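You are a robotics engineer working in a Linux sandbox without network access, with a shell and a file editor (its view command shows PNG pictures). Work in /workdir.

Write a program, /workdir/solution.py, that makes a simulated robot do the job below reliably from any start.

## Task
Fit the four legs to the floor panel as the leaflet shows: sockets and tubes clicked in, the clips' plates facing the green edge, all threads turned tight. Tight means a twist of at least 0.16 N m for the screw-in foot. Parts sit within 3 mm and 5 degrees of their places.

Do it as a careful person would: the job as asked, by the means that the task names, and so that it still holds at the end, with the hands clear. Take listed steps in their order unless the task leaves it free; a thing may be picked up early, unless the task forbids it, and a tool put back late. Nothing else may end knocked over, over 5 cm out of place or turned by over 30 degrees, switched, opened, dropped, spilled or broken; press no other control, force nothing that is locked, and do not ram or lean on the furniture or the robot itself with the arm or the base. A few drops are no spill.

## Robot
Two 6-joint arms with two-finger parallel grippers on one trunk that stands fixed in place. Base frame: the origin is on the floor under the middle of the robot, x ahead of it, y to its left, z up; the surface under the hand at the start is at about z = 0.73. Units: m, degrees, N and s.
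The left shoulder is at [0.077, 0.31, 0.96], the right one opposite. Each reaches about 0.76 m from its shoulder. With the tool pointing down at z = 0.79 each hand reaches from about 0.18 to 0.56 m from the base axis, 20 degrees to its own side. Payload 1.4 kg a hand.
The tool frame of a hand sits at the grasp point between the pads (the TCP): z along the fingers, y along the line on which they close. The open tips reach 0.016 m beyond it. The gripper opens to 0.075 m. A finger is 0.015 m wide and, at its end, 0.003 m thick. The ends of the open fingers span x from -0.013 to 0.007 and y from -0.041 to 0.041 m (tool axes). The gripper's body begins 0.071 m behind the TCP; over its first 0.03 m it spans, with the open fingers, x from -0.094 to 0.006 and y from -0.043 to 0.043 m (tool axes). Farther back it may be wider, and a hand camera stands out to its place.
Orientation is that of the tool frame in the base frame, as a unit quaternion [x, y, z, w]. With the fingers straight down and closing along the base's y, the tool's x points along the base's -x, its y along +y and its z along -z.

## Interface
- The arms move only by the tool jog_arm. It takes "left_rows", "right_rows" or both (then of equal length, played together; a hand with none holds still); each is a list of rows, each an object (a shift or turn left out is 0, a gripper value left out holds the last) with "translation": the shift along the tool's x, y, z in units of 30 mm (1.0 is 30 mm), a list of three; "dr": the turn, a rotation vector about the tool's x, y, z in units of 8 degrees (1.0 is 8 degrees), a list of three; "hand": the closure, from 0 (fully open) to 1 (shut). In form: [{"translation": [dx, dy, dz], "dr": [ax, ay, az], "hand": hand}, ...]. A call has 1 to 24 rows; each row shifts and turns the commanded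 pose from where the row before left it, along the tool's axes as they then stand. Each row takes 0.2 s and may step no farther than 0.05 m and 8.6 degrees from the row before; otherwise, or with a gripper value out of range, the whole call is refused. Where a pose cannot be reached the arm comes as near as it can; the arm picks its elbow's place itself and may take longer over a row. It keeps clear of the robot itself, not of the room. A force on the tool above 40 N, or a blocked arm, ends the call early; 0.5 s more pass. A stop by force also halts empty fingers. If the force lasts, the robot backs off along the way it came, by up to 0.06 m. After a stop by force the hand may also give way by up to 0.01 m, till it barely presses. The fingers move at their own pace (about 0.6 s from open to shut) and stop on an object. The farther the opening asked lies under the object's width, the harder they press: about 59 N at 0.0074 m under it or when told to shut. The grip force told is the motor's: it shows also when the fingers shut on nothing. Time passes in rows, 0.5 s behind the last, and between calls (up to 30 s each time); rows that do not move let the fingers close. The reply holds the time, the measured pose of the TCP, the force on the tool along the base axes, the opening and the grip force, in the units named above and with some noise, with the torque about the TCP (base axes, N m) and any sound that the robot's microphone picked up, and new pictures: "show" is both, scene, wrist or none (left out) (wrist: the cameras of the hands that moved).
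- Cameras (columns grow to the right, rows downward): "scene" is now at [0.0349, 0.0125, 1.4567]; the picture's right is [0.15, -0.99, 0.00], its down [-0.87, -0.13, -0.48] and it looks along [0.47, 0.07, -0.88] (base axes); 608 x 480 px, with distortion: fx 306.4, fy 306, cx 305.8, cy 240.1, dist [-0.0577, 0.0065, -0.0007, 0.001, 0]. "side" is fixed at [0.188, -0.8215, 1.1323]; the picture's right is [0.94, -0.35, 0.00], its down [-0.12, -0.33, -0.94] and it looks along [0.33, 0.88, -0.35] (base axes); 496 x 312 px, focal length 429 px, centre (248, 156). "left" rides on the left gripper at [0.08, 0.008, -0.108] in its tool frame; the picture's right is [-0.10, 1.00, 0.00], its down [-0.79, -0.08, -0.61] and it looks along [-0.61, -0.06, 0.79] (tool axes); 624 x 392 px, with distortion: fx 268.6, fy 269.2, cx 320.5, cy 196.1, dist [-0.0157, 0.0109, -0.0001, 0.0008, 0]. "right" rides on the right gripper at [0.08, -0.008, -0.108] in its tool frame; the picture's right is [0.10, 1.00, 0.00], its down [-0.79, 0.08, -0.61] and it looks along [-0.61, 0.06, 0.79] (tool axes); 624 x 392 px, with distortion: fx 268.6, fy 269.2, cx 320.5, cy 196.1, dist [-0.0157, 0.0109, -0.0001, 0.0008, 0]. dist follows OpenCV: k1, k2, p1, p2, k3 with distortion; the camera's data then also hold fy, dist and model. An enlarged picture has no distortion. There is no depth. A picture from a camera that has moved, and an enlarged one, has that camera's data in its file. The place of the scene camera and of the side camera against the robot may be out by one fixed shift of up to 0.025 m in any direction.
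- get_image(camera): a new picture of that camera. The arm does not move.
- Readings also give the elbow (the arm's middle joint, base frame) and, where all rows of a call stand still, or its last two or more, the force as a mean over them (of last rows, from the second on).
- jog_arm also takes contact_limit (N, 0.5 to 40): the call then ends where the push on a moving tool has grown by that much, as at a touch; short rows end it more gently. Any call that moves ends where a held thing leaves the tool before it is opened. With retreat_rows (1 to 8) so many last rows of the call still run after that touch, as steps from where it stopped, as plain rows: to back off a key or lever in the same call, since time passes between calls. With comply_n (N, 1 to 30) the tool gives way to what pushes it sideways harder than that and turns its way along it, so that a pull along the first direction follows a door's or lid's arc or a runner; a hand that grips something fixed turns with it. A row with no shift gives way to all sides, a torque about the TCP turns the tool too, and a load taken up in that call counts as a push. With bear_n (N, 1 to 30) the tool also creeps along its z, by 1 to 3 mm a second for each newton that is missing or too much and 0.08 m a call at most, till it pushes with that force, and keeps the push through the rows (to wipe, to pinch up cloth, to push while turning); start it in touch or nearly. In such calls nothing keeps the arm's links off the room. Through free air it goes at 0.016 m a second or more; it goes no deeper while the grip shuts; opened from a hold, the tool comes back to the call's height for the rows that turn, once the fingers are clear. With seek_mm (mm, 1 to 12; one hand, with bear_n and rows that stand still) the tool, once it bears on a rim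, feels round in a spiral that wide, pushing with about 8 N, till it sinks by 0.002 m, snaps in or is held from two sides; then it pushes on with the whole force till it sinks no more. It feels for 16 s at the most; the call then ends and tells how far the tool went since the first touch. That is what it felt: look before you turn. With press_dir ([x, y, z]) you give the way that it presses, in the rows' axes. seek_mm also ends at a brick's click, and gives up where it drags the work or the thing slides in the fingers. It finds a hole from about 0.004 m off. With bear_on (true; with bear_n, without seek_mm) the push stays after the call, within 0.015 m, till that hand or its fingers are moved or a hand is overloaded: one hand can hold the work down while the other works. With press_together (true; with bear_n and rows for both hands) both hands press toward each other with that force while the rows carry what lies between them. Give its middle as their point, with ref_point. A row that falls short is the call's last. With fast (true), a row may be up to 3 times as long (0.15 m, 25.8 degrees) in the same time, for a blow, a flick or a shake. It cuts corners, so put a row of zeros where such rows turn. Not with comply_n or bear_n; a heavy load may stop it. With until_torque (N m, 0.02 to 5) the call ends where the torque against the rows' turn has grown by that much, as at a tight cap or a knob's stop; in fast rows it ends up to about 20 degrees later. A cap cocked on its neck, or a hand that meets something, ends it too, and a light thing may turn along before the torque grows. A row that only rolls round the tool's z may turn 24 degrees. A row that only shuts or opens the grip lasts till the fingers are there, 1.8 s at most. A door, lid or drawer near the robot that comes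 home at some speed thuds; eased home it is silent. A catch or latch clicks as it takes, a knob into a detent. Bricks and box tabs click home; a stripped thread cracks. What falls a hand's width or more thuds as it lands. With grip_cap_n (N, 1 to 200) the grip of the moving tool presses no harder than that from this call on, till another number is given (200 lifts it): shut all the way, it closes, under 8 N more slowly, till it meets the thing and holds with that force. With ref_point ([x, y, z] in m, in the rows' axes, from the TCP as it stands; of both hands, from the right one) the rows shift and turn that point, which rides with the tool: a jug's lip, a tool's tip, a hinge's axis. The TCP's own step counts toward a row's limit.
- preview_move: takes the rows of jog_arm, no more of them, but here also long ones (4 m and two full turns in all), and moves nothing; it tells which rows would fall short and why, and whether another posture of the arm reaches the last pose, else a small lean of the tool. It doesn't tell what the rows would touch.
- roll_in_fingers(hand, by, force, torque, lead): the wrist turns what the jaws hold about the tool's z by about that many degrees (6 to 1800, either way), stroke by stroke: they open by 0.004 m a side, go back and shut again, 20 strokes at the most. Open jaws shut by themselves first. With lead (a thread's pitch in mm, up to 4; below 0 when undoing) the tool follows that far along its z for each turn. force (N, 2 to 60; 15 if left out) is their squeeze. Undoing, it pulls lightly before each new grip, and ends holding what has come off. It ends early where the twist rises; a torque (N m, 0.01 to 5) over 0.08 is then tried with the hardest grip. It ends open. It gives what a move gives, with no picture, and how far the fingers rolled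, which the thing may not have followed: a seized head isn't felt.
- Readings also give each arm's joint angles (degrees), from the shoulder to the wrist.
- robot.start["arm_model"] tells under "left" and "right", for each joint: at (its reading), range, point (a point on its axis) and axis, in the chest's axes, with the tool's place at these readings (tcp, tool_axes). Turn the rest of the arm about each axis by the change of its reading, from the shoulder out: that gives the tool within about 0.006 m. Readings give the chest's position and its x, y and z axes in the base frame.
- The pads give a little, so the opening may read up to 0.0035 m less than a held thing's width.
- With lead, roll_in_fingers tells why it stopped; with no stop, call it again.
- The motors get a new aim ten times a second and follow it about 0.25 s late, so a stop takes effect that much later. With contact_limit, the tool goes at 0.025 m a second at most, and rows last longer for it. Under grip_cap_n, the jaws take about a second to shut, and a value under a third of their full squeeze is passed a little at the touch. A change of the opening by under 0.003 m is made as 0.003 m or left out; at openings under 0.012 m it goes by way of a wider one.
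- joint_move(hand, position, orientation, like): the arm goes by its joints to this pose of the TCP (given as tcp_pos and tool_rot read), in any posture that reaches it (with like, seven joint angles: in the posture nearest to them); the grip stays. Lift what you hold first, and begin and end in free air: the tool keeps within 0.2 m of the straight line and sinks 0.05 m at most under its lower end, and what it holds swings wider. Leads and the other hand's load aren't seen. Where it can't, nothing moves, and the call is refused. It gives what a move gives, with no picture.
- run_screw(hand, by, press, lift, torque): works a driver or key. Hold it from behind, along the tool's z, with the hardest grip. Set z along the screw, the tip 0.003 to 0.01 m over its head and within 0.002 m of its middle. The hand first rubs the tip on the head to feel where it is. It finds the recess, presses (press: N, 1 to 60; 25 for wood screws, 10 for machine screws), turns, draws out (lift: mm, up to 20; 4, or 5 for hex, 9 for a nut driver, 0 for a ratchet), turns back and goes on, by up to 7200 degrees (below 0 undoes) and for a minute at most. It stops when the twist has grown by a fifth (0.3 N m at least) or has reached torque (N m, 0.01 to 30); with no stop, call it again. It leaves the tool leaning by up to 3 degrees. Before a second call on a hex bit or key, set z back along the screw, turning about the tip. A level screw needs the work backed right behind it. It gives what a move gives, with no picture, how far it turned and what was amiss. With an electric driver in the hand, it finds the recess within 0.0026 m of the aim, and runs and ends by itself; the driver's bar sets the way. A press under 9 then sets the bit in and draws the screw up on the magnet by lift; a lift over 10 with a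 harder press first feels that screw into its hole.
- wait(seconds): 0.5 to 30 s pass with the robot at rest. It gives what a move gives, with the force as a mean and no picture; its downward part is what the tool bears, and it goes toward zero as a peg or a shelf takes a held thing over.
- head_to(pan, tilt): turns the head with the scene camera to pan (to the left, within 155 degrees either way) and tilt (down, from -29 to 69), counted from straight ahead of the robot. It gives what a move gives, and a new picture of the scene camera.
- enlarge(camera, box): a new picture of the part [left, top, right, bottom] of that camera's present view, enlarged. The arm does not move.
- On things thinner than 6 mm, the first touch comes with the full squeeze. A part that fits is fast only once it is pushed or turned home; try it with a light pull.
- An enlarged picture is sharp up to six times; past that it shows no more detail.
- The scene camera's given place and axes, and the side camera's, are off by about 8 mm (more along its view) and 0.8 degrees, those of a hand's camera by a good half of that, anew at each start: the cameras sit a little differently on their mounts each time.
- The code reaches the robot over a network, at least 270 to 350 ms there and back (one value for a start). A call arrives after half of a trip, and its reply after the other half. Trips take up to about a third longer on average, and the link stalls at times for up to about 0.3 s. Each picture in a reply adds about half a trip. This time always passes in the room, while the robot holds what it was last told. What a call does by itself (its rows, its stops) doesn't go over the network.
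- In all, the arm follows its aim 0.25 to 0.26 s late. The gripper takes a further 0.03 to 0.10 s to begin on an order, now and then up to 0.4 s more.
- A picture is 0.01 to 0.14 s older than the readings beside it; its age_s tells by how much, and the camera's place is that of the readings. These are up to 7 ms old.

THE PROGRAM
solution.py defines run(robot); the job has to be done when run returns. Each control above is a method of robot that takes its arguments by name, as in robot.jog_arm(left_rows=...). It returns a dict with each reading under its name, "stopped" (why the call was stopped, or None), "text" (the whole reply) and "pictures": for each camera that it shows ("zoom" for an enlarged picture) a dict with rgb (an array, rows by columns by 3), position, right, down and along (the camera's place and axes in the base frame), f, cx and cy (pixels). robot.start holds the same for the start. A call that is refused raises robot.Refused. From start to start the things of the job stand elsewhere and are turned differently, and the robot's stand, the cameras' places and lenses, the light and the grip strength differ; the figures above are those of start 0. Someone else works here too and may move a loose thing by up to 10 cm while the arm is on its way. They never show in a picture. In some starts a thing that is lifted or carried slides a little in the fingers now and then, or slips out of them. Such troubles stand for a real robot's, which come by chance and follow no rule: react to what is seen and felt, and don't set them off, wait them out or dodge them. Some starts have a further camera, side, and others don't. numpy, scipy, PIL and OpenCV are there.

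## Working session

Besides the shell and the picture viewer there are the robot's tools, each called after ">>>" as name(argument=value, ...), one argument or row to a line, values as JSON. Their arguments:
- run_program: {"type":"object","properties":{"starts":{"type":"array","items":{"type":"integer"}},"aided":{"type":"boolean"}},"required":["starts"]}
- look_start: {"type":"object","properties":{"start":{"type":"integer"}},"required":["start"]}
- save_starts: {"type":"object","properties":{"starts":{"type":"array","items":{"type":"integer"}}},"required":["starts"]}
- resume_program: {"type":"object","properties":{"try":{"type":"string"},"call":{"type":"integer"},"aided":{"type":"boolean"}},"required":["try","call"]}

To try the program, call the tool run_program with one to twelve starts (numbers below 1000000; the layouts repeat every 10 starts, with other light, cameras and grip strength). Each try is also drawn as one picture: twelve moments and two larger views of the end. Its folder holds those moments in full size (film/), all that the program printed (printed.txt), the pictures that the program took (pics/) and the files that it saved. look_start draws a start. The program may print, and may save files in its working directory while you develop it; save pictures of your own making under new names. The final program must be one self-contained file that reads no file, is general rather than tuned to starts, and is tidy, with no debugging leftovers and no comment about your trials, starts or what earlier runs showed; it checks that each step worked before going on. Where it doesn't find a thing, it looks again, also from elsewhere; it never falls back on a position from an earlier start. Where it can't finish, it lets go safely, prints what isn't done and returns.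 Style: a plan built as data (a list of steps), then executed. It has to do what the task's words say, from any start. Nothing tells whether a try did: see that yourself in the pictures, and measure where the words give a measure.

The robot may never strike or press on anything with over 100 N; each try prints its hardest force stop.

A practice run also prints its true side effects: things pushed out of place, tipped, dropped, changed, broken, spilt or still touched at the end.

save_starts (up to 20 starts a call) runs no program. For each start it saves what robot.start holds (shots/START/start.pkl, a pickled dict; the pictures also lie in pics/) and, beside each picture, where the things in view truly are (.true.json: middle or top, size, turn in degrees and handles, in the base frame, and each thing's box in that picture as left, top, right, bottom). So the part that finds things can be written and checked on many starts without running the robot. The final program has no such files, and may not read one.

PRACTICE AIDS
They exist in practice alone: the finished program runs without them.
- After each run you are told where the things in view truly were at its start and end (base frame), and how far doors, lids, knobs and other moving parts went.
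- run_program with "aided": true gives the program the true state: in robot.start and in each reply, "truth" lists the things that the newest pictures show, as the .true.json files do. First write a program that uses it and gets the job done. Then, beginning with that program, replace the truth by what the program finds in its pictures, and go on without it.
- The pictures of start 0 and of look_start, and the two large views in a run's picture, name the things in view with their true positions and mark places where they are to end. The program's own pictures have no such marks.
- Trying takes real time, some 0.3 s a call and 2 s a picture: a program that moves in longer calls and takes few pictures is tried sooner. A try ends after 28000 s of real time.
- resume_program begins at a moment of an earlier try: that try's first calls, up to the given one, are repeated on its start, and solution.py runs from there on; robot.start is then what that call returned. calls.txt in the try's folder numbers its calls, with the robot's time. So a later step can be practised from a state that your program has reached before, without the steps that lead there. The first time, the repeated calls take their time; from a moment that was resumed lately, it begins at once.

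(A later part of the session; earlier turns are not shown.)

```bash
cd /workdir && cat src/a_base.py src/e_arm.py
```

```text
import contextlib
import copy
import itertools
from dataclasses import dataclass

import cv2
import numpy as np
from scipy import ndimage
from scipy.spatial.transform import Rotation

# --------------------------------------------------------------------------------------
# Poses (4 x 4 matrices; metres and radians)
# --------------------------------------------------------------------------------------

DEG = np.pi / 180
MM = 1e-3
EX, EY, EZ = np.eye(3)
norm = np.linalg.norm


def unit(v):
    v = np.asarray(v, float)
    return v / np.maximum(norm(v, axis=-1, keepdims=True), 1e-12)


def rot(vector):
    return Rotation.from_rotvec(vector).as_matrix()


def rotvec(matrix):
    return Rotation.from_matrix(matrix).as_rotvec()


def pose(R=np.eye(3), p=np.zeros(3)):
    R, p = np.asarray(R, float), np.asarray(p, float)
    T = np.zeros(np.broadcast_shapes(R.shape[:-2], p.shape[:-1]) + (4, 4))
    T[..., :3, :3], T[..., :3, 3], T[..., 3, 3] = R, p, 1
    return T


def shift(x=0.0, y=0.0, z=0.0):
    return pose(p=(x, y, z))


def inverse(T):
    Rt = np.swapaxes(T[..., :3, :3], -1, -2)
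    return pose(Rt, -(Rt @ T[..., :3, 3:])[..., 0])


def apply(T, points):
    points = np.asarray(points, float)
    if points.ndim == 1:
        return T[..., :3, :3] @ points + T[..., :3, 3]
    return points @ np.swapaxes(T[..., :3, :3], -1, -2) + T[..., None, :3, 3]


def nudged(T, step):
    """T after a small shift and turn (six numbers) in its own axes."""
    return T @ pose(rot(step[3:]), step[:3])


def between(A, B):
    """The shift and turn, in A's axes, that lead from pose A to pose B."""
    D = inverse(A) @ B
    return np.concatenate([D[..., :3, 3], rotvec(D[..., :3, :3])], -1)


def angle(u, v):
    return np.arccos(np.clip(np.sum(unit(u) * unit(v), -1), -1, 1))


def swing(u, v):
    """The shortest rotation that turns direction u into direction v."""
    axis = np.cross(u, v)
    if norm(axis) < 1e-9:
        axis = np.cross(u, EX if abs(unit(u)[0]) < 0.9 else EY)
    return rot(unit(axis) * angle(u, v))


def wrap(a):
    return (a + np.pi) % (2 * np.pi) - np.pi


def heading(azimuth):
    return np.stack([np.cos(azimuth), np.sin(azimuth), np.zeros(np.shape(azimuth))], -1)


# --------------------------------------------------------------------------------------
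# Arm kinematics
# --------------------------------------------------------------------------------------

SIDES = ("left", "right")
MIRROR = {"left": -1.0, "right": 1.0}
ARM_BASE = {"left": np.array([0.06, 0.3, 0.96]), "right": np.array([0.06, -0.3, 0.96])}
LINKS = np.array([[0.02, 0, 0], [0, 0, 0.264], [-0.06, 0, 0.245],
                  [0, 0, 0.075], [0, 0, 0], [0.044, 0, 0.1653]])
JOINT_AXES = np.array([EZ, EY, EY, EY, EX, EZ])
JOINT_LOW = np.array([-140, -88, 14, -88, -88, -118]) * DEG
JOINT_HIGH = np.array([140, 118, 175, 88, 88, 118]) * DEG


def chain(side, q):
    """Joint points, joint axes and the tool pose for joint angles q (..., 6)."""
    q = np.asarray(q, float)
    R = np.broadcast_to(np.eye(3), q.shape[:-1] + (3, 3))
    p = np.broadcast_to(ARM_BASE[side], q.shape[:-1] + (3,))
    points, axes = [], []
    for i, axis in enumerate(JOINT_AXES):
        points.append(p)
        axes.append(R @ axis)
        c, s = np.cos(q[..., i, None, None]), np.sin(q[..., i, None, None])
        R = R @ (c * np.eye(3) + s * np.cross(np.eye(3), axis) + (1 - c) * np.outer(axis, axis))
        p = p + R @ LINKS[i]
    return np.stack(points, -2), np.stack(axes, -2), pose(R, p)


def forward(side, q):
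    return chain(side, q)[2]


def jacobian(side, q):
    """Base-frame shift of the TCP and turn of the tool for each joint (..., 6, 6)."""
    points, axes, T = chain(side, q)
    return np.swapaxes(np.concatenate([np.cross(axes, T[..., None, :3, 3] - points), axes], -1), -1, -2)


def solve_joints(side, T):
    """Joint angles for tool poses T, and the room left to a joint's end or the arm's full stretch (< 0: none)."""
    R = T[..., :3, :3]
    wrist = T[..., :3, 3] - R @ LINKS[5] - ARM_BASE[side]
    q1 = np.arctan2(wrist[..., 1], wrist[..., 0])
    out, across = heading(q1), heading(q1 + np.pi / 2)
    q5 = -np.arcsin(np.clip(np.sum(R[..., 2] * across, -1), -1, 1))
    pitch = np.pi - np.arctan2(np.sum(R[..., 2] * out, -1), -R[..., 2, 2])
    q6 = np.arctan2(np.sum(R[..., 0] * across, -1), np.sum(R[..., 1] * across, -1))
    r = np.hypot(wrist[..., 0], wrist[..., 1]) - LINKS[0, 0] - LINKS[3, 2] * np.sin(pitch)
    h = wrist[..., 2] - LINKS[3, 2] * np.cos(pitch)
    upper, fore = norm(LINKS[1]), norm(LINKS[2])
    bend = np.arccos(np.clip((r * r + h * h - upper ** 2 - fore ** 2) / (2 * upper * fore), -1, 1))
    q2 = np.arctan2(r, h) - np.arctan2(fore * np.sin(bend), upper + fore * np.cos(bend))
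    q3 = bend + np.arctan2(-LINKS[2, 0], LINKS[2, 2])
    q = np.stack([q1, q2, q3, pitch - q2 - q3, q5, q6], -1)
    room = np.minimum(q - JOINT_LOW, JOINT_HIGH - q).min(-1)
    return q, np.minimum(room, (upper + fore - np.hypot(r, h)) / fore)


def tool_axes(azimuth, lean):
    """Tool axes with level jaws, the fingers leaning from straight down toward the azimuth."""
    return rot(EZ * azimuth) @ rot(EY * (np.pi - lean))


# --------------------------------------------------------------------------------------
# One arm: where it truly is, and how to move it
# --------------------------------------------------------------------------------------

STIFFNESS = np.array([80, 80, 80, 10, 10, 10.0])    # N m / rad
USUAL_LAG = np.array([[0.35, 1.4, 0.7, 0.7, 0.55, 0.55], [0.35, 1.05, 0.7, 0.6, 0.55, 0.55]]) * DEG     # back, forth
ROW_SHIFT, ROW_TURN = 0.048, 8.3 * DEG


class Trouble(Exception):
    """A step went wrong; what is known of the bench may be out of date."""


class Calibration:
    """The true poses of the tool and its camera for given joint readings, learnt from the camera's fixes.

    The unknowns are the pose of the robot's base, an offset for each joint and the camera's mount.
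    """
    PRIOR = np.concatenate([[0.015] * 3, np.array([0.5, 0.5, 1, 0.7, 1, 1, 3, 3, 3]) * DEG, [0.005] * 3, [0.45 * DEG] * 3])
    PLAY = spread(0.8 * MM, 0.2)                    # what the model leaves unexplained

    def __init__(self, side, base, mount):
        self.side, self.base, self.mount = side, base, mount
        self.x = np.zeros(18)
        self.covariance = np.diag(self.PRIOR ** 2)
        self.fixes = []
        self.mount_fix = None
        self.local = np.eye(4)

    def _tool(self, q, x):
        return nudged(self.base, x[:6]) @ forward(self.side, q + x[6:12])

    def _camera(self, q, x):
        return self._tool(q, x) @ nudged(self.mount, x[12:])

    def tool(self, q):
        return self.local @ self._tool(q, self.x)

    def camera(self, q):
        return self.local @ self._camera(q, self.x)

    def lens(self):
        """The camera's pose in the tool's frame."""
        return nudged(self.mount, self.x[12:])

    def joints(self, T):
        q, room = solve_joints(self.side, inverse(self.local @ nudged(self.base, self.x[:6])) @ T)
        q = q - self.x[6:12]
        return q, np.minimum(room, np.minimum(q - JOINT_LOW, JOINT_HIGH - q).min(-1))

    def skeleton(self, q):
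        points, _, T = chain(self.side, q + self.x[6:12])
        base = self.local @ nudged(self.base, self.x[:6])
        return apply(base, points), base @ T

    def doubt(self, q, pivot):
        """Covariance of the camera's pose, as a shift of the pivot and a turn about it."""
        camera = self._camera(q, self.x)
        J = np.stack([mismatch(camera, self._camera(q, self.x + 1e-5 * e), pivot) for e in np.eye(18)], 1) / 1e-5
        return J @ self.covariance @ J.T + self.PLAY

    def learn_mount(self, lens, covariance):
        self.mount_fix = (lens, np.linalg.cholesky(np.linalg.inv(covariance)).T)
        self._solve()

    def learn(self, q, camera, pivot, covariance):
        self.fixes = self.fixes[:6] + self.fixes[6:][-24:]
        self.fixes.append((q, camera, pivot, np.linalg.cholesky(np.linalg.inv(covariance + 3 * self.PLAY)).T))
        self._solve()
        rest = mismatch(self._camera(q, self.x), camera, pivot)
        self.local = turned_about(np.eye(4), pivot, 3 * self.PLAY @ np.linalg.solve(3 * self.PLAY + covariance, rest))

    def _solve(self):
        fixes = [np.array(column) for column in zip(*self.fixes)]

        def errors(x):
            out = [x / self.PRIOR]
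            if self.mount_fix:
                lens, weight = self.mount_fix
                out.append(weight @ mismatch(nudged(self.mount, x[12:]), lens, np.zeros(3)))
            if fixes:
                q, cameras, pivots, weights = fixes
                e = (weights @ mismatch(self._camera(q, x), cameras, pivots)[..., None])[..., 0]
                out.append((e * trust[:, None]).ravel())
            return np.concatenate(out)

        trust = np.ones(len(self.fixes))
        for _ in range(3):
            now = errors(self.x)
            J = np.stack([errors(self.x + 1e-6 * e) - now for e in np.eye(18)], 1) / 1e-6
            self.covariance = np.linalg.inv(J.T @ J)
            self.x = self.x - self.covariance @ J.T @ now
            if len(trust) > 3:
                trust = 1 / np.hypot(1, norm(errors(self.x)[-6 * len(trust):].reshape(-1, 6), axis=1) / trust / 4)


class Arm:
    """Moves one arm. The joints are soft and stick, so each aim leads the wanted angle by the friction's lag."""

    def __init__(self, robot, side, base):
        self.robot, self.side = robot, side
        self.reply = self.q = self.width = self.picture = None
        self._read(robot.start)
        mount = inverse(forward(side, self.q)) @ stated_camera(robot.start["pictures"][side])
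        self.model = Calibration(side, base, mount)
        self.aim, self.goal = self.q.copy(), self.q.copy()
        self.drag = np.zeros(6)                     # the way each joint last moved
        self.lag = USUAL_LAG.copy()
        self.load = np.zeros(6)                     # joint torques that press on the work
        self.opening = OPEN
        self.held, self.grip = None, None           # the part in the fingers and its pose in the tool's frame
        self.clicked = False                        # whether a part has been heard to snap in
        self.in_step = False                        # whether the aim is exactly the robot's commanded pose

    def _read(self, reply):
        j, m = np.radians(reply[f"{self.side}_joint angles"]), MIRROR[self.side]
        q = np.array([m * j[0], j[1], j[3], j[4], m * (j[5] - np.pi / 2), m * j[6]])
        miss = reply[f"{self.side}_tcp_pos"] - forward(self.side, q)[:3, 3]
        q[:3] += np.linalg.lstsq(jacobian(self.side, q)[:3, :3], miss, rcond=0.02)[0]
        self.reply, self.q, self.width = reply, q, reply[f"{self.side}_width"]
        self.picture = reply.get("pictures", {}).get(self.side)

    @property
    def tool(self):
        return self.model.tool(self.q)

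    @property
    def wanted(self):
        return self.model.tool(self.goal)

    def balls(self, q, width=None, loaded=True):
        """Centres and radii of the balls that make up the arm, its hand and what it holds."""
        joints, T = self.model.skeleton(q)
        hand = hand_balls(self.width if width is None else width)
        if self.held and loaded:
            part = PART_BALLS[self.held.kind]
            hand = np.concatenate([hand, np.column_stack([apply(self.grip, part[:, :3]), part[:, 3]])])
        links, radii = link_balls(joints)
        return np.concatenate([apply(T, hand[:, :3]), links], -2), np.concatenate([hand[:, 3], radii])

    def jump(self, q):
        """Goes to joint angles q by the robot's own planner; this also makes the commanded pose known again."""
        T = forward(self.side, q)
        self._read(self.robot.joint_move(hand=self.side, position=T[:3, 3].tolist(),
                                         orientation=Rotation.from_matrix(T[:3, :3]).as_quat().tolist()))
        self._rest_at(q, in_step=True)

    def _rest_at(self, q, in_step):
        self.aim, self.goal = q.copy(), q.copy()
        self.drag, self.load, self.in_step = np.zeros(6), np.zeros(6), in_step

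    def _rows(self, aims, openings):
        rows, last = [], self.aim
        for aim, opening in zip(aims, openings):
            for count in itertools.count(1):
                between_aims = np.linspace(last, aim, count + 1)
                poses = forward(self.side, between_aims)
                steps = between(poses[:-1], poses[1:])
                if norm(steps[:, :3], axis=1).max() < ROW_SHIFT and norm(steps[:, 3:], axis=1).max() < ROW_TURN:
                    break
            rows += [(a, {"translation": (s[:3] / 0.03).tolist(), "dr": (s[3:] / (8 * DEG)).tolist(),
                          "hand": float(np.clip(1 - opening / OPEN, 0, 1))}) for a, s in zip(between_aims[1:], steps)]
            last = aim
        return rows

    def send(self, aims, openings=None, show=False, **options):
        """Plays joint aims as rows. Raises Trouble, with the arm at rest, where the robot ends the call early."""
        rows = self._rows(aims, [self.opening] * len(aims) if openings is None else openings)
        calls = np.array_split(np.arange(len(rows)), -(-len(rows) // 24))
        for call in calls:
            extra = {"show": "wrist"} if show and call is calls[-1] else {}
            reply = self.robot.jog_arm(**{f"{self.side}_rows": [rows[i][1] for i in call]}, **extra, **options)
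            self._read(reply)
            self.aim, self.opening = rows[call[-1]][0], OPEN * (1 - rows[call[-1]][1]["hand"])
            self.clicked |= any(word in str(reply.get("heard")) for word in ("snap", "click"))
            short = [str(value) for key, value in reply.items() if "out of reach" in key]
            if reply["stopped"] or short:
                self._rest_at(self.q, in_step=False)
                raise Trouble(f"the {self.side} arm stopped: {reply['stopped'] or short[0]}")

    def _weight(self, q):
        """The shoulder's friction grows with the reach."""
        reach = 0.264 * np.sin(q[1]) + 0.252 * np.sin(q[1] + q[2] - 14 * DEG)
        return np.array([1, np.clip(reach / 0.4, 0.4, 1.5), 1, 1, 1, 1])

    def _lead(self, q):
        back, forth = self.lag * self._weight(q)
        return (forth - back) / 2 + (forth + back) / 2 * self.drag

    def aims_for(self, path, loads=None):
        """Joint aims that take the arm along a path of joint angles, with the given joint torques on the work."""
        aims = []
        for i, q in enumerate(path):
            self.drag = np.clip(self.drag + (q - self.goal) / (0.04 * DEG), -1, 1)
            self.goal = np.array(q)
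            self.load = self.load if loads is None else loads[i]
            aims.append(q + self._lead(q) + self.load / STIFFNESS)
        return aims

    def follow(self, path, rest=2, **options):
        aims = self.aims_for(path)
        self.send(aims + aims[-1:] * rest, **options)

    def _learn_lag(self, before):
        """After a slow move in free air: the lag of each joint that was driven is what it still trails by."""
        for j in np.flatnonzero(abs(self.drag) == 1):
            way = int(self.drag[j] > 0)
            trail = (self.aim[j] - self.q[j]) * self.drag[j] / self._weight(self.q)[j]
            moved = (self.q[j] - before[j]) * self.drag[j] > 0.12 * DEG
            if moved or trail > self.lag[way, j]:
                self.lag[way, j] += 0.4 * np.clip(trail - self.lag[way, j], -0.6 * DEG, 0.6 * DEG)
        self.lag = np.clip(self.lag, 0.4 * USUAL_LAG, 2 * USUAL_LAG)

    def nudge(self, step):
        """Moves the joints by a small step from where they are; those with none are left slack."""
        before = self.q
        self.goal, self.drag = self.q + step, np.sign(step)
        self.follow([self.goal])
        self._learn_lag(before)

    def line_to(self, T, step=0.012, partly=False):
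        """Joint angles along the straight way from the wanted pose to pose T, or partly: as far as it can be gone."""
        start = self.wanted
        way = between(start, T)
        count = int(max(norm(way[:3]), norm(way[3:]) * 0.15) / step) + 1
        q, room = self.model.joints(np.array([nudged(start, way * (i + 1) / count) for i in range(count)]))
        if partly:
            return np.concatenate([[self.goal], q[:np.append(room > 0, False).argmin()]])
        if room.min() < 0:
            raise Trouble(f"the {self.side} arm cannot reach that far")
        return q

    def glide(self, T, step=0.012, partly=False, **options):
        self.follow(self.line_to(T, step, partly), **options)

    def rise(self, height, **options):
        """Goes straight up, as far as it can."""
        self.glide(shift(0, 0, height) @ self.wanted, partly=True, **options)

    def draw_back(self, distance, **options):
        """Draws the hand back along its fingers, as far as it can."""
        self.glide(self.wanted @ shift(0, 0, -distance), 0.008, partly=True, **options)

    def point_jacobian(self, q, point):
        """How a point in the tool's frame moves in the board's frame with each joint (3, 6)."""
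        return (apply(self.model.tool(q + 1e-5 * np.eye(6)), point) - apply(self.model.tool(q), point)).T / 1e-5

    def settle(self, T, point=PAD, within=1.5 * MM, above=0.0, tries=2):
        """Brings a point in the tool's frame to its place at pose T, in free air.

        With above, it stops that much short, so that the shoulder alone will lower it there. The big joints slip
        too far at a time, so the last of the error is taken up by the wrist. Returns the error that is left.
        """
        q, room = self.model.joints(T)
        if room < 0:
            raise Trouble(f"the {self.side} arm cannot reach that far")
        J = self.point_jacobian(q, point)
        level = (np.eye(3) - np.outer(J[:, 1] / J[2, 1], EZ))[:2] if above else np.eye(3)[:2]
        q[1] += above / J[2, 1]
        for attempt in range(tries + 1):
            step = q - self.q
            miss, sunk, turned = level @ J @ step, J[2] @ step, norm(between(self.tool, self.model.tool(q))[3:])
            if attempt == tries or (norm(miss) < within and abs(sunk) < max(2.5 * MM, within) and turned < 1.3 * DEG):
                break
            if abs(sunk) < 2 * MM and abs(step[1:3]).max() < 1.2 * DEG and turned < 1.0 * DEG:
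                step[1:3] = 0
            step *= abs(step) > np.array([0.3, 0.2, 0.3, 0, 0, 0.7]) * DEG
            step[3:5] += np.linalg.lstsq(level @ J[:, 3:5], miss - level @ J @ step, rcond=0.1)[0].clip(-DEG, DEG)
            step[3:5] *= abs(step[3:5]) * norm(J[:, 3:5], axis=0) > 0.5 * within
            self.nudge(step)
        return norm(miss)

    def lower(self, point, z):
        """Lowers a point in the tool's frame to height z by the shoulder alone, so that no other joint slips."""
        step = np.eye(6)[1] * (z - apply(self.tool, point)[2]) / self.point_jacobian(self.q, point)[2, 1]
        self.goal, self.drag = self.q.copy(), np.zeros(6)
        self.follow(self.q + np.linspace(0.25, 1, 4)[:, None] * step)

    def bearing(self, point):
        """The joint torques with which a point in the tool's frame presses down by one newton."""
        return -self.point_jacobian(self.goal, point)[2]

    def bear(self, T, point, force):
        """Goes straight to pose T while the push at the point grows to the force."""
        path = self.line_to(T, 0.006)
        aims = self.aims_for(path, np.linspace(self.load, self.bearing(point) * force, len(path) + 1)[1:])
        self.send(aims + aims[-1:] * 2)

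    def push(self, point, forces):
        """Presses down at the point with one force after the other, a row each."""
        self.send(self.aims_for([self.goal] * len(forces), np.outer(forces, self.bearing(point))))

    def relax(self):
        """Takes all load off the joints, so that nothing springs when the fingers open."""
        for _ in range(2 if self.load.any() else 1):
            self.load = np.zeros(6)
            self.nudge(np.zeros(6))

    def grasp(self, opening, force=200):
        """Moves the fingers, with the arm at rest."""
        self.send([self.aim] * 3, [opening] * 3, grip_cap_n=force)
```

```bash
cd /workdir && cat src/h_work.py src/i_main.py
```

```text
# --------------------------------------------------------------------------------------
# Handling the parts
# --------------------------------------------------------------------------------------

SECOND_TRIES = np.array([(0, 0), (0, 0), (1.5, 0), (-1.5, 0), (0, 1.5), (0, -1.5)]) * MM     # offsets at a hole
FIRMEST_PUSH = 37.0                                 # N
TIGHT = 0.55                                        # N m: well over what is asked, well under what turns the panel


def stand_off(cell, arm, part, tool, opening):
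    """Brings the open hand before a part and looks at it. Returns whether the part is where it was thought to be."""
    cell.travel_to(arm, tool @ shift(0, 0, -STAND_OFF), opening=min(opening, OPEN), show=True)
    cell.fix(arm, part.leg)
    before = part.pose
    if cell.sight(arm, part):
        return True
    if part.leg is not None:
        raise Trouble(f"the {part.kind} is not on leg {part.leg + 1} as it should be")
    if part.pose is before:
        cell.bench.parts.remove(part)
        cell.search(cell.wrist_view(arm))
        if cell.bench.missing(part.kind) > 0:
            raise Trouble(f"a {part.kind} is no longer where it was")
    return False


def reach_in(arm, tool, opening):
    arm.opening = min(opening, OPEN)
    arm.glide(tool @ shift(0, 0, -0.03))
    arm.settle(tool @ shift(0, 0, -0.03), within=1.2 * MM)
    arm.glide(tool, 0.008)
    arm.settle(tool, tries=1)


def check_width(arm, part, grasp):
    if abs(arm.width + 0.7 * MM - grasp.width) > 2.5 * MM:
        raise Trouble(f"the fingers have not shut on the {part.kind} as they should")


def take(cell, arm, part, grasp):
    """Grips a part, and lifts it if it is loose. Returns False, with nothing touched, if the plan no longer fits."""
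    bench, loose = cell.bench, part.leg is None
    options = Options(bench, part.kind, part.pose, [grasp], [arm], part, seated=not loose, step=5)
    hold = inverse(part.pose) @ options.best()[2]

    def entry():
        costs, chosen = weigh_entries(bench, arm, (part.pose @ hold)[None], grasp.width, part, options.lift, 2 * MM)
        room, offset, _ = ENTRIES[chosen[0]]
        return part.pose @ hold @ offset, grasp.width + 2 * room, np.isfinite(costs[0])

    if not stand_off(cell, arm, part, *entry()[:2]):
        return False
    tool, opening, clear = entry()
    if not clear:
        return False
    reach_in(arm, tool, opening)
    left_over = mismatch(inverse(hold), inverse(arm.tool) @ part.pose, PAD)
    arm.grasp(0)
    check_width(arm, part, grasp)
    arm.held, arm.grip = part, turned_about(inverse(hold), PAD, left_over * [1, 0, 1, 0, 1, 0])
    if loose:
        part.state = "held"
        arm.rise(options.lift, rest=0)
    return True


def let_go(cell, arm):
    """Opens the fingers and draws them back."""
    part = arm.held
    arm.relax()
    room = ENTRIES[weigh_entries(cell.bench, arm, arm.tool[None], arm.width, part, 0.0, 2 * MM)[1][0]][0]
    if part.leg is None:
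        part.pose, part.state = arm.tool @ arm.grip, "loose"
    arm.held = None
    arm.grasp(min(arm.width + 2 * room + MM, OPEN))
    arm.draw_back(STAND_OFF, rest=0)


def hover(cell, arm, place, height, leg=None):
    """Carries the held part to a height over its place and looks. Returns how the part is spun about its axis there."""
    kind = arm.held.kind
    for _ in range(3):
        grasp = Grasp(inverse(arm.grip), arm.width)
        tool = Options(cell.bench, kind, place, [grasp], [arm], seated=leg is not None, step=5).best()[2]
        spin = inverse(place) @ tool @ arm.grip
        cell.travel_to(arm, shift(0, 0, height) @ tool, show=True)
        slid = cell.look_in_hand(arm)
        cell.fix(arm, leg)
        if slid < 0.008:
            break
    return spin


def set_down(cell, arm, place):
    """Sets the held part down on a flat top."""
    part, spin = arm.held, hover(cell, arm, place, 0.025)
    tool = place @ spin @ inverse(arm.grip)
    arm.glide(shift(0, 0, 0.006) @ tool, 0.008)
    arm.settle(shift(0, 0, 0.006) @ tool)
    arm.bear(shift(0, 0, -0.001) @ tool, apply(arm.grip, part.shape.middle), 1.0)
    let_go(cell, arm)
    part.pose = shift(*(part.middle - apply(place, part.shape.middle))[:2]) @ place @ spin
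    part.shifted = True


def insert(cell, arm, leg):
    """Puts the held part on its leg, as far as it slides in freely, and keeps hold of it."""
    bench, part = cell.bench, arm.held
    seat = SEATS[part.kind]
    arm.clicked = False
    for offset in SECOND_TRIES:
        spin = hover(cell, arm, bench.seat(part.kind, leg), seat.depth + HOVER, leg)

        def tool(height):
            return shift(*offset, height) @ bench.seat(part.kind, leg) @ spin @ inverse(arm.grip)

        arm.glide(tool(seat.depth + 0.006), 0.008, rest=0)
        arm.settle(tool(seat.depth - MM), apply(arm.grip, EZ * seat.tip), 0.8 * MM, above=0.006, tries=4)
        cell.look_in_hand(arm)
        cell.fix(arm, leg)
        tip = apply(arm.grip, EZ * seat.tip)
        arm.settle(tool(seat.depth - MM), tip, 0.6 * MM, above=0.006, tries=5)
        arm.lower(tip, seat.height + seat.tip + seat.depth - 0.004)
        first = min(seat.depth, 0.022)
        arm.bear(tool(seat.depth - first), tip, 4.0)
        if apply(arm.tool, tip)[2] - seat.tip - seat.height < seat.depth - 0.65 * first:
            if first < seat.depth:
                arm.bear(tool(0), tip, 2.0)
            if apply(arm.tool, tip)[2] - seat.tip - seat.height < 0.008:
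                part.pose, part.state, part.leg = bench.seat(part.kind, leg) @ spin, "placed", leg
                return
        arm.bear(tool(seat.depth + 0.015), tip, 0.0)
    raise Trouble(f"the {part.kind} does not go onto leg {leg + 1}")


def carry_out(cell, move, leg):
    if take(cell, move.arm, move.part, move.grasp):
        if move.place is None:
            insert(cell, move.arm, leg)
        else:
            set_down(cell, move.arm, move.place)


def bring(cell, kind, leg, dither):
    """Sees to it that a part of this kind is on the leg. Returns it, and the arm that still holds it, if any."""
    for count in range(8):
        part = cell.bench.on_leg(kind, leg)
        if part:
            return part, next((arm for arm in cell.arms.values() if arm.held is part), None)
        cell.sweep(kind)
        carry_out(cell, plan_next(cell, kind, leg, dither + max(0, count - 2)), leg)
    raise Trouble(f"no {kind} has got to leg {leg + 1}")


def take_on_leg(cell, part, dither):
    """Grips a part that is on its leg, with the arm and grasp that suit best."""
    for _ in range(3):
        options = Options(cell.bench, part.kind, part.pose, GRASPS[part.kind], list(cell.arms.values()), part, seated=True)
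        arm, grasp, _ = options.best(cell.random.uniform(0, dither + 1e-9, options.cost.shape)[..., None])
        if take(cell, arm, part, grasp):
            return arm
    raise Trouble(f"no hand has room to grip the {part.kind} on leg {part.leg + 1}")


# --------------------------------------------------------------------------------------
# The steps of the leaflet
# --------------------------------------------------------------------------------------

def press_home(arm):
    """Pushes the held part down in short pushes, each harder than the last, till it clicks."""
    part = arm.held
    tip = apply(arm.grip, EZ * SEATS[part.kind].tip)
    give = abs(arm.bearing(tip) / STIFFNESS).max()
    steady, firmest = min(12.0, 7 * DEG / give), min(FIRMEST_PUSH, MOST_DEFLECTION / give)
    try:
        arm.push(tip, np.linspace(4, steady, 4))
        for force in np.linspace(steady, firmest, int((firmest - steady) / 3) + 2)[1:]:
            if not arm.clicked:
                arm.push(tip, [force, force, steady, steady])
    finally:
        if arm.clicked:
            part.state = "fitted"
    arm.push(tip, np.linspace(steady, 0, 3))


def click_in(cell, kind, leg, dither):
    part, arm = bring(cell, kind, leg, dither)
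    if arm:
        if arm.clicked or firmest_push(arm.side, arm.q) > 20:
            press_home(arm)
        let_go(cell, arm)
    if part.state != "fitted":
        arm = take_on_leg(cell, part, dither)
        arm.clicked = False
        press_home(arm)
        let_go(cell, arm)
    if part.state != "fitted":
        raise Trouble(f"the {kind} on leg {leg + 1} has not clicked")
    part.pose = cell.bench.seat(kind, leg)


def slide_on(cell, kind, leg, dither):
    """Slides a clip down its tube and turns its plate toward the green edge."""
    bench = cell.bench
    clip, arm = bring(cell, kind, leg, dither)
    for _ in range(6):
        if arm is None:
            arm = take_on_leg(cell, clip, dither)
            cell.look_in_hand(arm)
            turn_clip(cell, arm)
        let_go(cell, arm)
        cell.fix(arm, leg)
        if not cell.sight(arm, clip):
            raise Trouble(f"the clip is not on leg {leg + 1} as it should be")
        if bench.looks_home(clip, 2.5 * DEG):
            clip.state = "fitted"
            return
        arm = None
    raise Trouble(f"the clip on leg {leg + 1} does not face the green edge")


def turn_clip(cell, arm):
    """Turns the held clip about its tube toward the green edge, as far as the hand can go."""
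    bench, clip = cell.bench, arm.held
    clip.pose = arm.tool @ arm.grip
    askew = bench.askew(clip)
    poses = bench.seat("clip", clip.leg) @ pose(rot(np.linspace(askew, 0, int(abs(askew) / (4 * DEG)) + 2)[1:, None] * EZ))
    tools = poses @ inverse(arm.grip)
    clear = np.isfinite(weigh_entries(bench, arm, tools, arm.width, clip, 0.0)[0])
    count = int(np.append(clear, False).argmin())
    if count:
        arm.follow(arm.model.joints(tools[:count])[0])
        clip.pose = poses[count - 1]


def screw_in(cell, kind, leg, dither):
    """Turns a foot into its tube, stroke by stroke; long strokes at first, then short steps till the twist is felt."""
    bench = cell.bench
    foot, arm = bring(cell, kind, leg, dither)
    if arm:
        let_go(cell, arm)
    arm, grasp, first, last = plan_strokes(cell, foot)
    opening = grasp.width + 0.014

    def tool(spin, turned):
        sunk = THREAD_PITCH * min(turned, THREAD_TURN) / (2 * np.pi)
        return bench.seat(kind, leg) @ pose(rot(EZ * spin), -EZ * sunk) @ grasp.tool

    def arc(start, end, screwing):
        spins = np.linspace(start, end, int(abs(end - start) / (7.5 * DEG)) + 2)[1:]
        return arm.model.joints(np.array([tool(spin, foot.turned + screwing * (start - spin)) for spin in spins]))[0]

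    spin = (first + last) / 2
    stand_off(cell, arm, foot, tool(spin, foot.turned), opening)
    seen = (SEATS[kind].height - foot.pose[2, 3]) / THREAD_PITCH * 2 * np.pi
    foot.turned = np.clip(foot.turned, seen - 240 * DEG, max(seen, 0) + 240 * DEG)
    reach_in(arm, tool(spin, foot.turned), opening)
    arm.held, twist = foot, 0.0
    while foot.turned < THREAD_TURN + 540 * DEG:
        arm.grasp(0, 40)
        check_width(arm, foot, grasp)
        while spin > last + DEG and twist < TIGHT:
            along = (arm.model.joints(tool(spin - DEG, foot.turned))[0] - arm.model.joints(tool(spin, foot.turned))[0]) / DEG
            far = THREAD_TURN - 200 * DEG - foot.turned
            step = min(spin - last, max(far, 14 * DEG) if twist < 0.15 else min(4 * DEG, 0.5 / (STIFFNESS @ along ** 2)))
            arm.follow(arc(spin, spin - step, True), **({"until_torque": 0.7} if step > 15 * DEG else {}))
            spin, foot.turned = spin - step, foot.turned + step
            twist = (STIFFNESS * (arm.goal - arm.q)) @ along
        if twist >= TIGHT:
            foot.pose, foot.state = tool(0, THREAD_TURN) @ inverse(grasp.tool), "fitted"
            let_go(cell, arm)
            return
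        arm.grasp(opening)
        arm.follow(arc(spin, first, False))
        spin = first
    raise Trouble(f"the foot on leg {leg + 1} does not get tight")


# --------------------------------------------------------------------------------------
# The plan and its execution
# --------------------------------------------------------------------------------------

MOST_TRIES = 8                                      # at one step


def set_up(cell, dither):
    cell.find_board()
    cell.survey()
    for arm in reversed(cell.arms.values()):
        cell.calibrate(arm)


def make_room(cell, dither):
    for _ in range(6):
        move = plan_making_room(cell)
        if move is None:
            return
        carry_out(cell, move, None)


def inspect(cell, dither):
    cell.survey()


def clear_hand(cell, arm):
    """After a failure: sets down or lets go of what the hand holds, and draws the hand back."""
    part = arm.held
    if part and part.state == "held" and arm.width > 0.012:
        arm.relax()
        arm.rise(max(0.9 - arm.tool[2, 3], 0))
        cell.look_in_hand(arm)
        set_down(cell, arm, plan_rest(cell, arm))
    elif abs(arm.goal - park_joints(arm.side)).max() > DEG:
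        arm.relax()
        arm.held = None
        if part and part.state == "held":
            cell.bench.parts.remove(part)
        if arm.opening == 0:
            arm.grasp(min(max(arm.width, 0.035) + 0.014, OPEN))
        arm.draw_back(STAND_OFF)


def put_down_anywhere(cell, arm):
    """Lowers what the hand holds till it touches something, and opens."""
    part, arm.held = arm.held, None
    if part in cell.bench.parts and part.state == "held":
        cell.bench.parts.remove(part)
        with contextlib.suppress(Trouble):
            arm.rise(min(0, BOARD_TOP + 0.012 - arm.tool[2, 3]), contact_limit=8)
    arm.grasp(min(arm.width + 0.014, OPEN))
    arm.draw_back(STAND_OFF)


def recover(cell):
    """Empties and parks both hands."""
    for arm in sorted(cell.arms.values(), key=lambda arm: -abs(arm.goal - park_joints(arm.side)).max()):
        for way_out in (clear_hand, clear_hand, put_down_anywhere):
            try:
                way_out(cell, arm)
                cell.park(arm)
                break
            except (Trouble, cell.robot.Refused) as trouble:
                print(f"While clearing the {arm.side} hand: {trouble}.")


@dataclass
class Step:
    text: str
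    action: callable
    part: tuple = ()                                # the kind and the leg, in a step that fits a part
    passed: bool = False
    tries: int = 0

    def done(self, cell):
        return cell.bench is not None and cell.bench.fitted(*self.part) if self.part else self.passed


def make_plan():
    def steps(action, kind, words):
        return [Step(words.format(leg + 1), action, (k, leg)) for k, leg in ORDER if k == kind]

    return [Step("find the kit and learn where the hands are", set_up),
            *steps(click_in, "socket", "click in the socket of leg {}"),
            Step("move parts that the legs would hem in", make_room),
            *steps(click_in, "tube", "click in the tube of leg {}"),
            *steps(slide_on, "clip", "slide a clip onto leg {}, its plate toward the green edge"),
            *steps(screw_in, "foot", "screw in the foot of leg {} till it is tight"),
            Step("park the hands and inspect the work", inspect)]


def execute(cell, plan):
    """Does the first step that is not done, again and again; after a failure the bench is surveyed anew."""
    unsure = False
    while True:
        step = next((step for step in plan if not step.done(cell)), None)
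        if step is None or step.tries >= MOST_TRIES:
            return
        try:
            if unsure and plan[0].passed:
                cell.survey()
            else:
                plan[-1].passed = False
                step.action(cell, *step.part, dither=1.5 * max(0, step.tries - 1))
                step.passed, step.tries = True, step.tries + 1
            unsure = False
        except (Trouble, cell.robot.Refused) as trouble:
            print(f"While trying to {step.text}: {trouble}.")
            step.tries, unsure = step.tries + 1, True
            if cell.bench:
                recover(cell)


def run(robot):
    cell, plan = Cell(robot), make_plan()
    try:
        execute(cell, plan)
    finally:
        if cell.bench:
            recover(cell)
        left = [step.text for step in plan if not step.done(cell)]
        print("Not done: " + "; ".join(left) + "." if left else "All four legs are fitted.")
```

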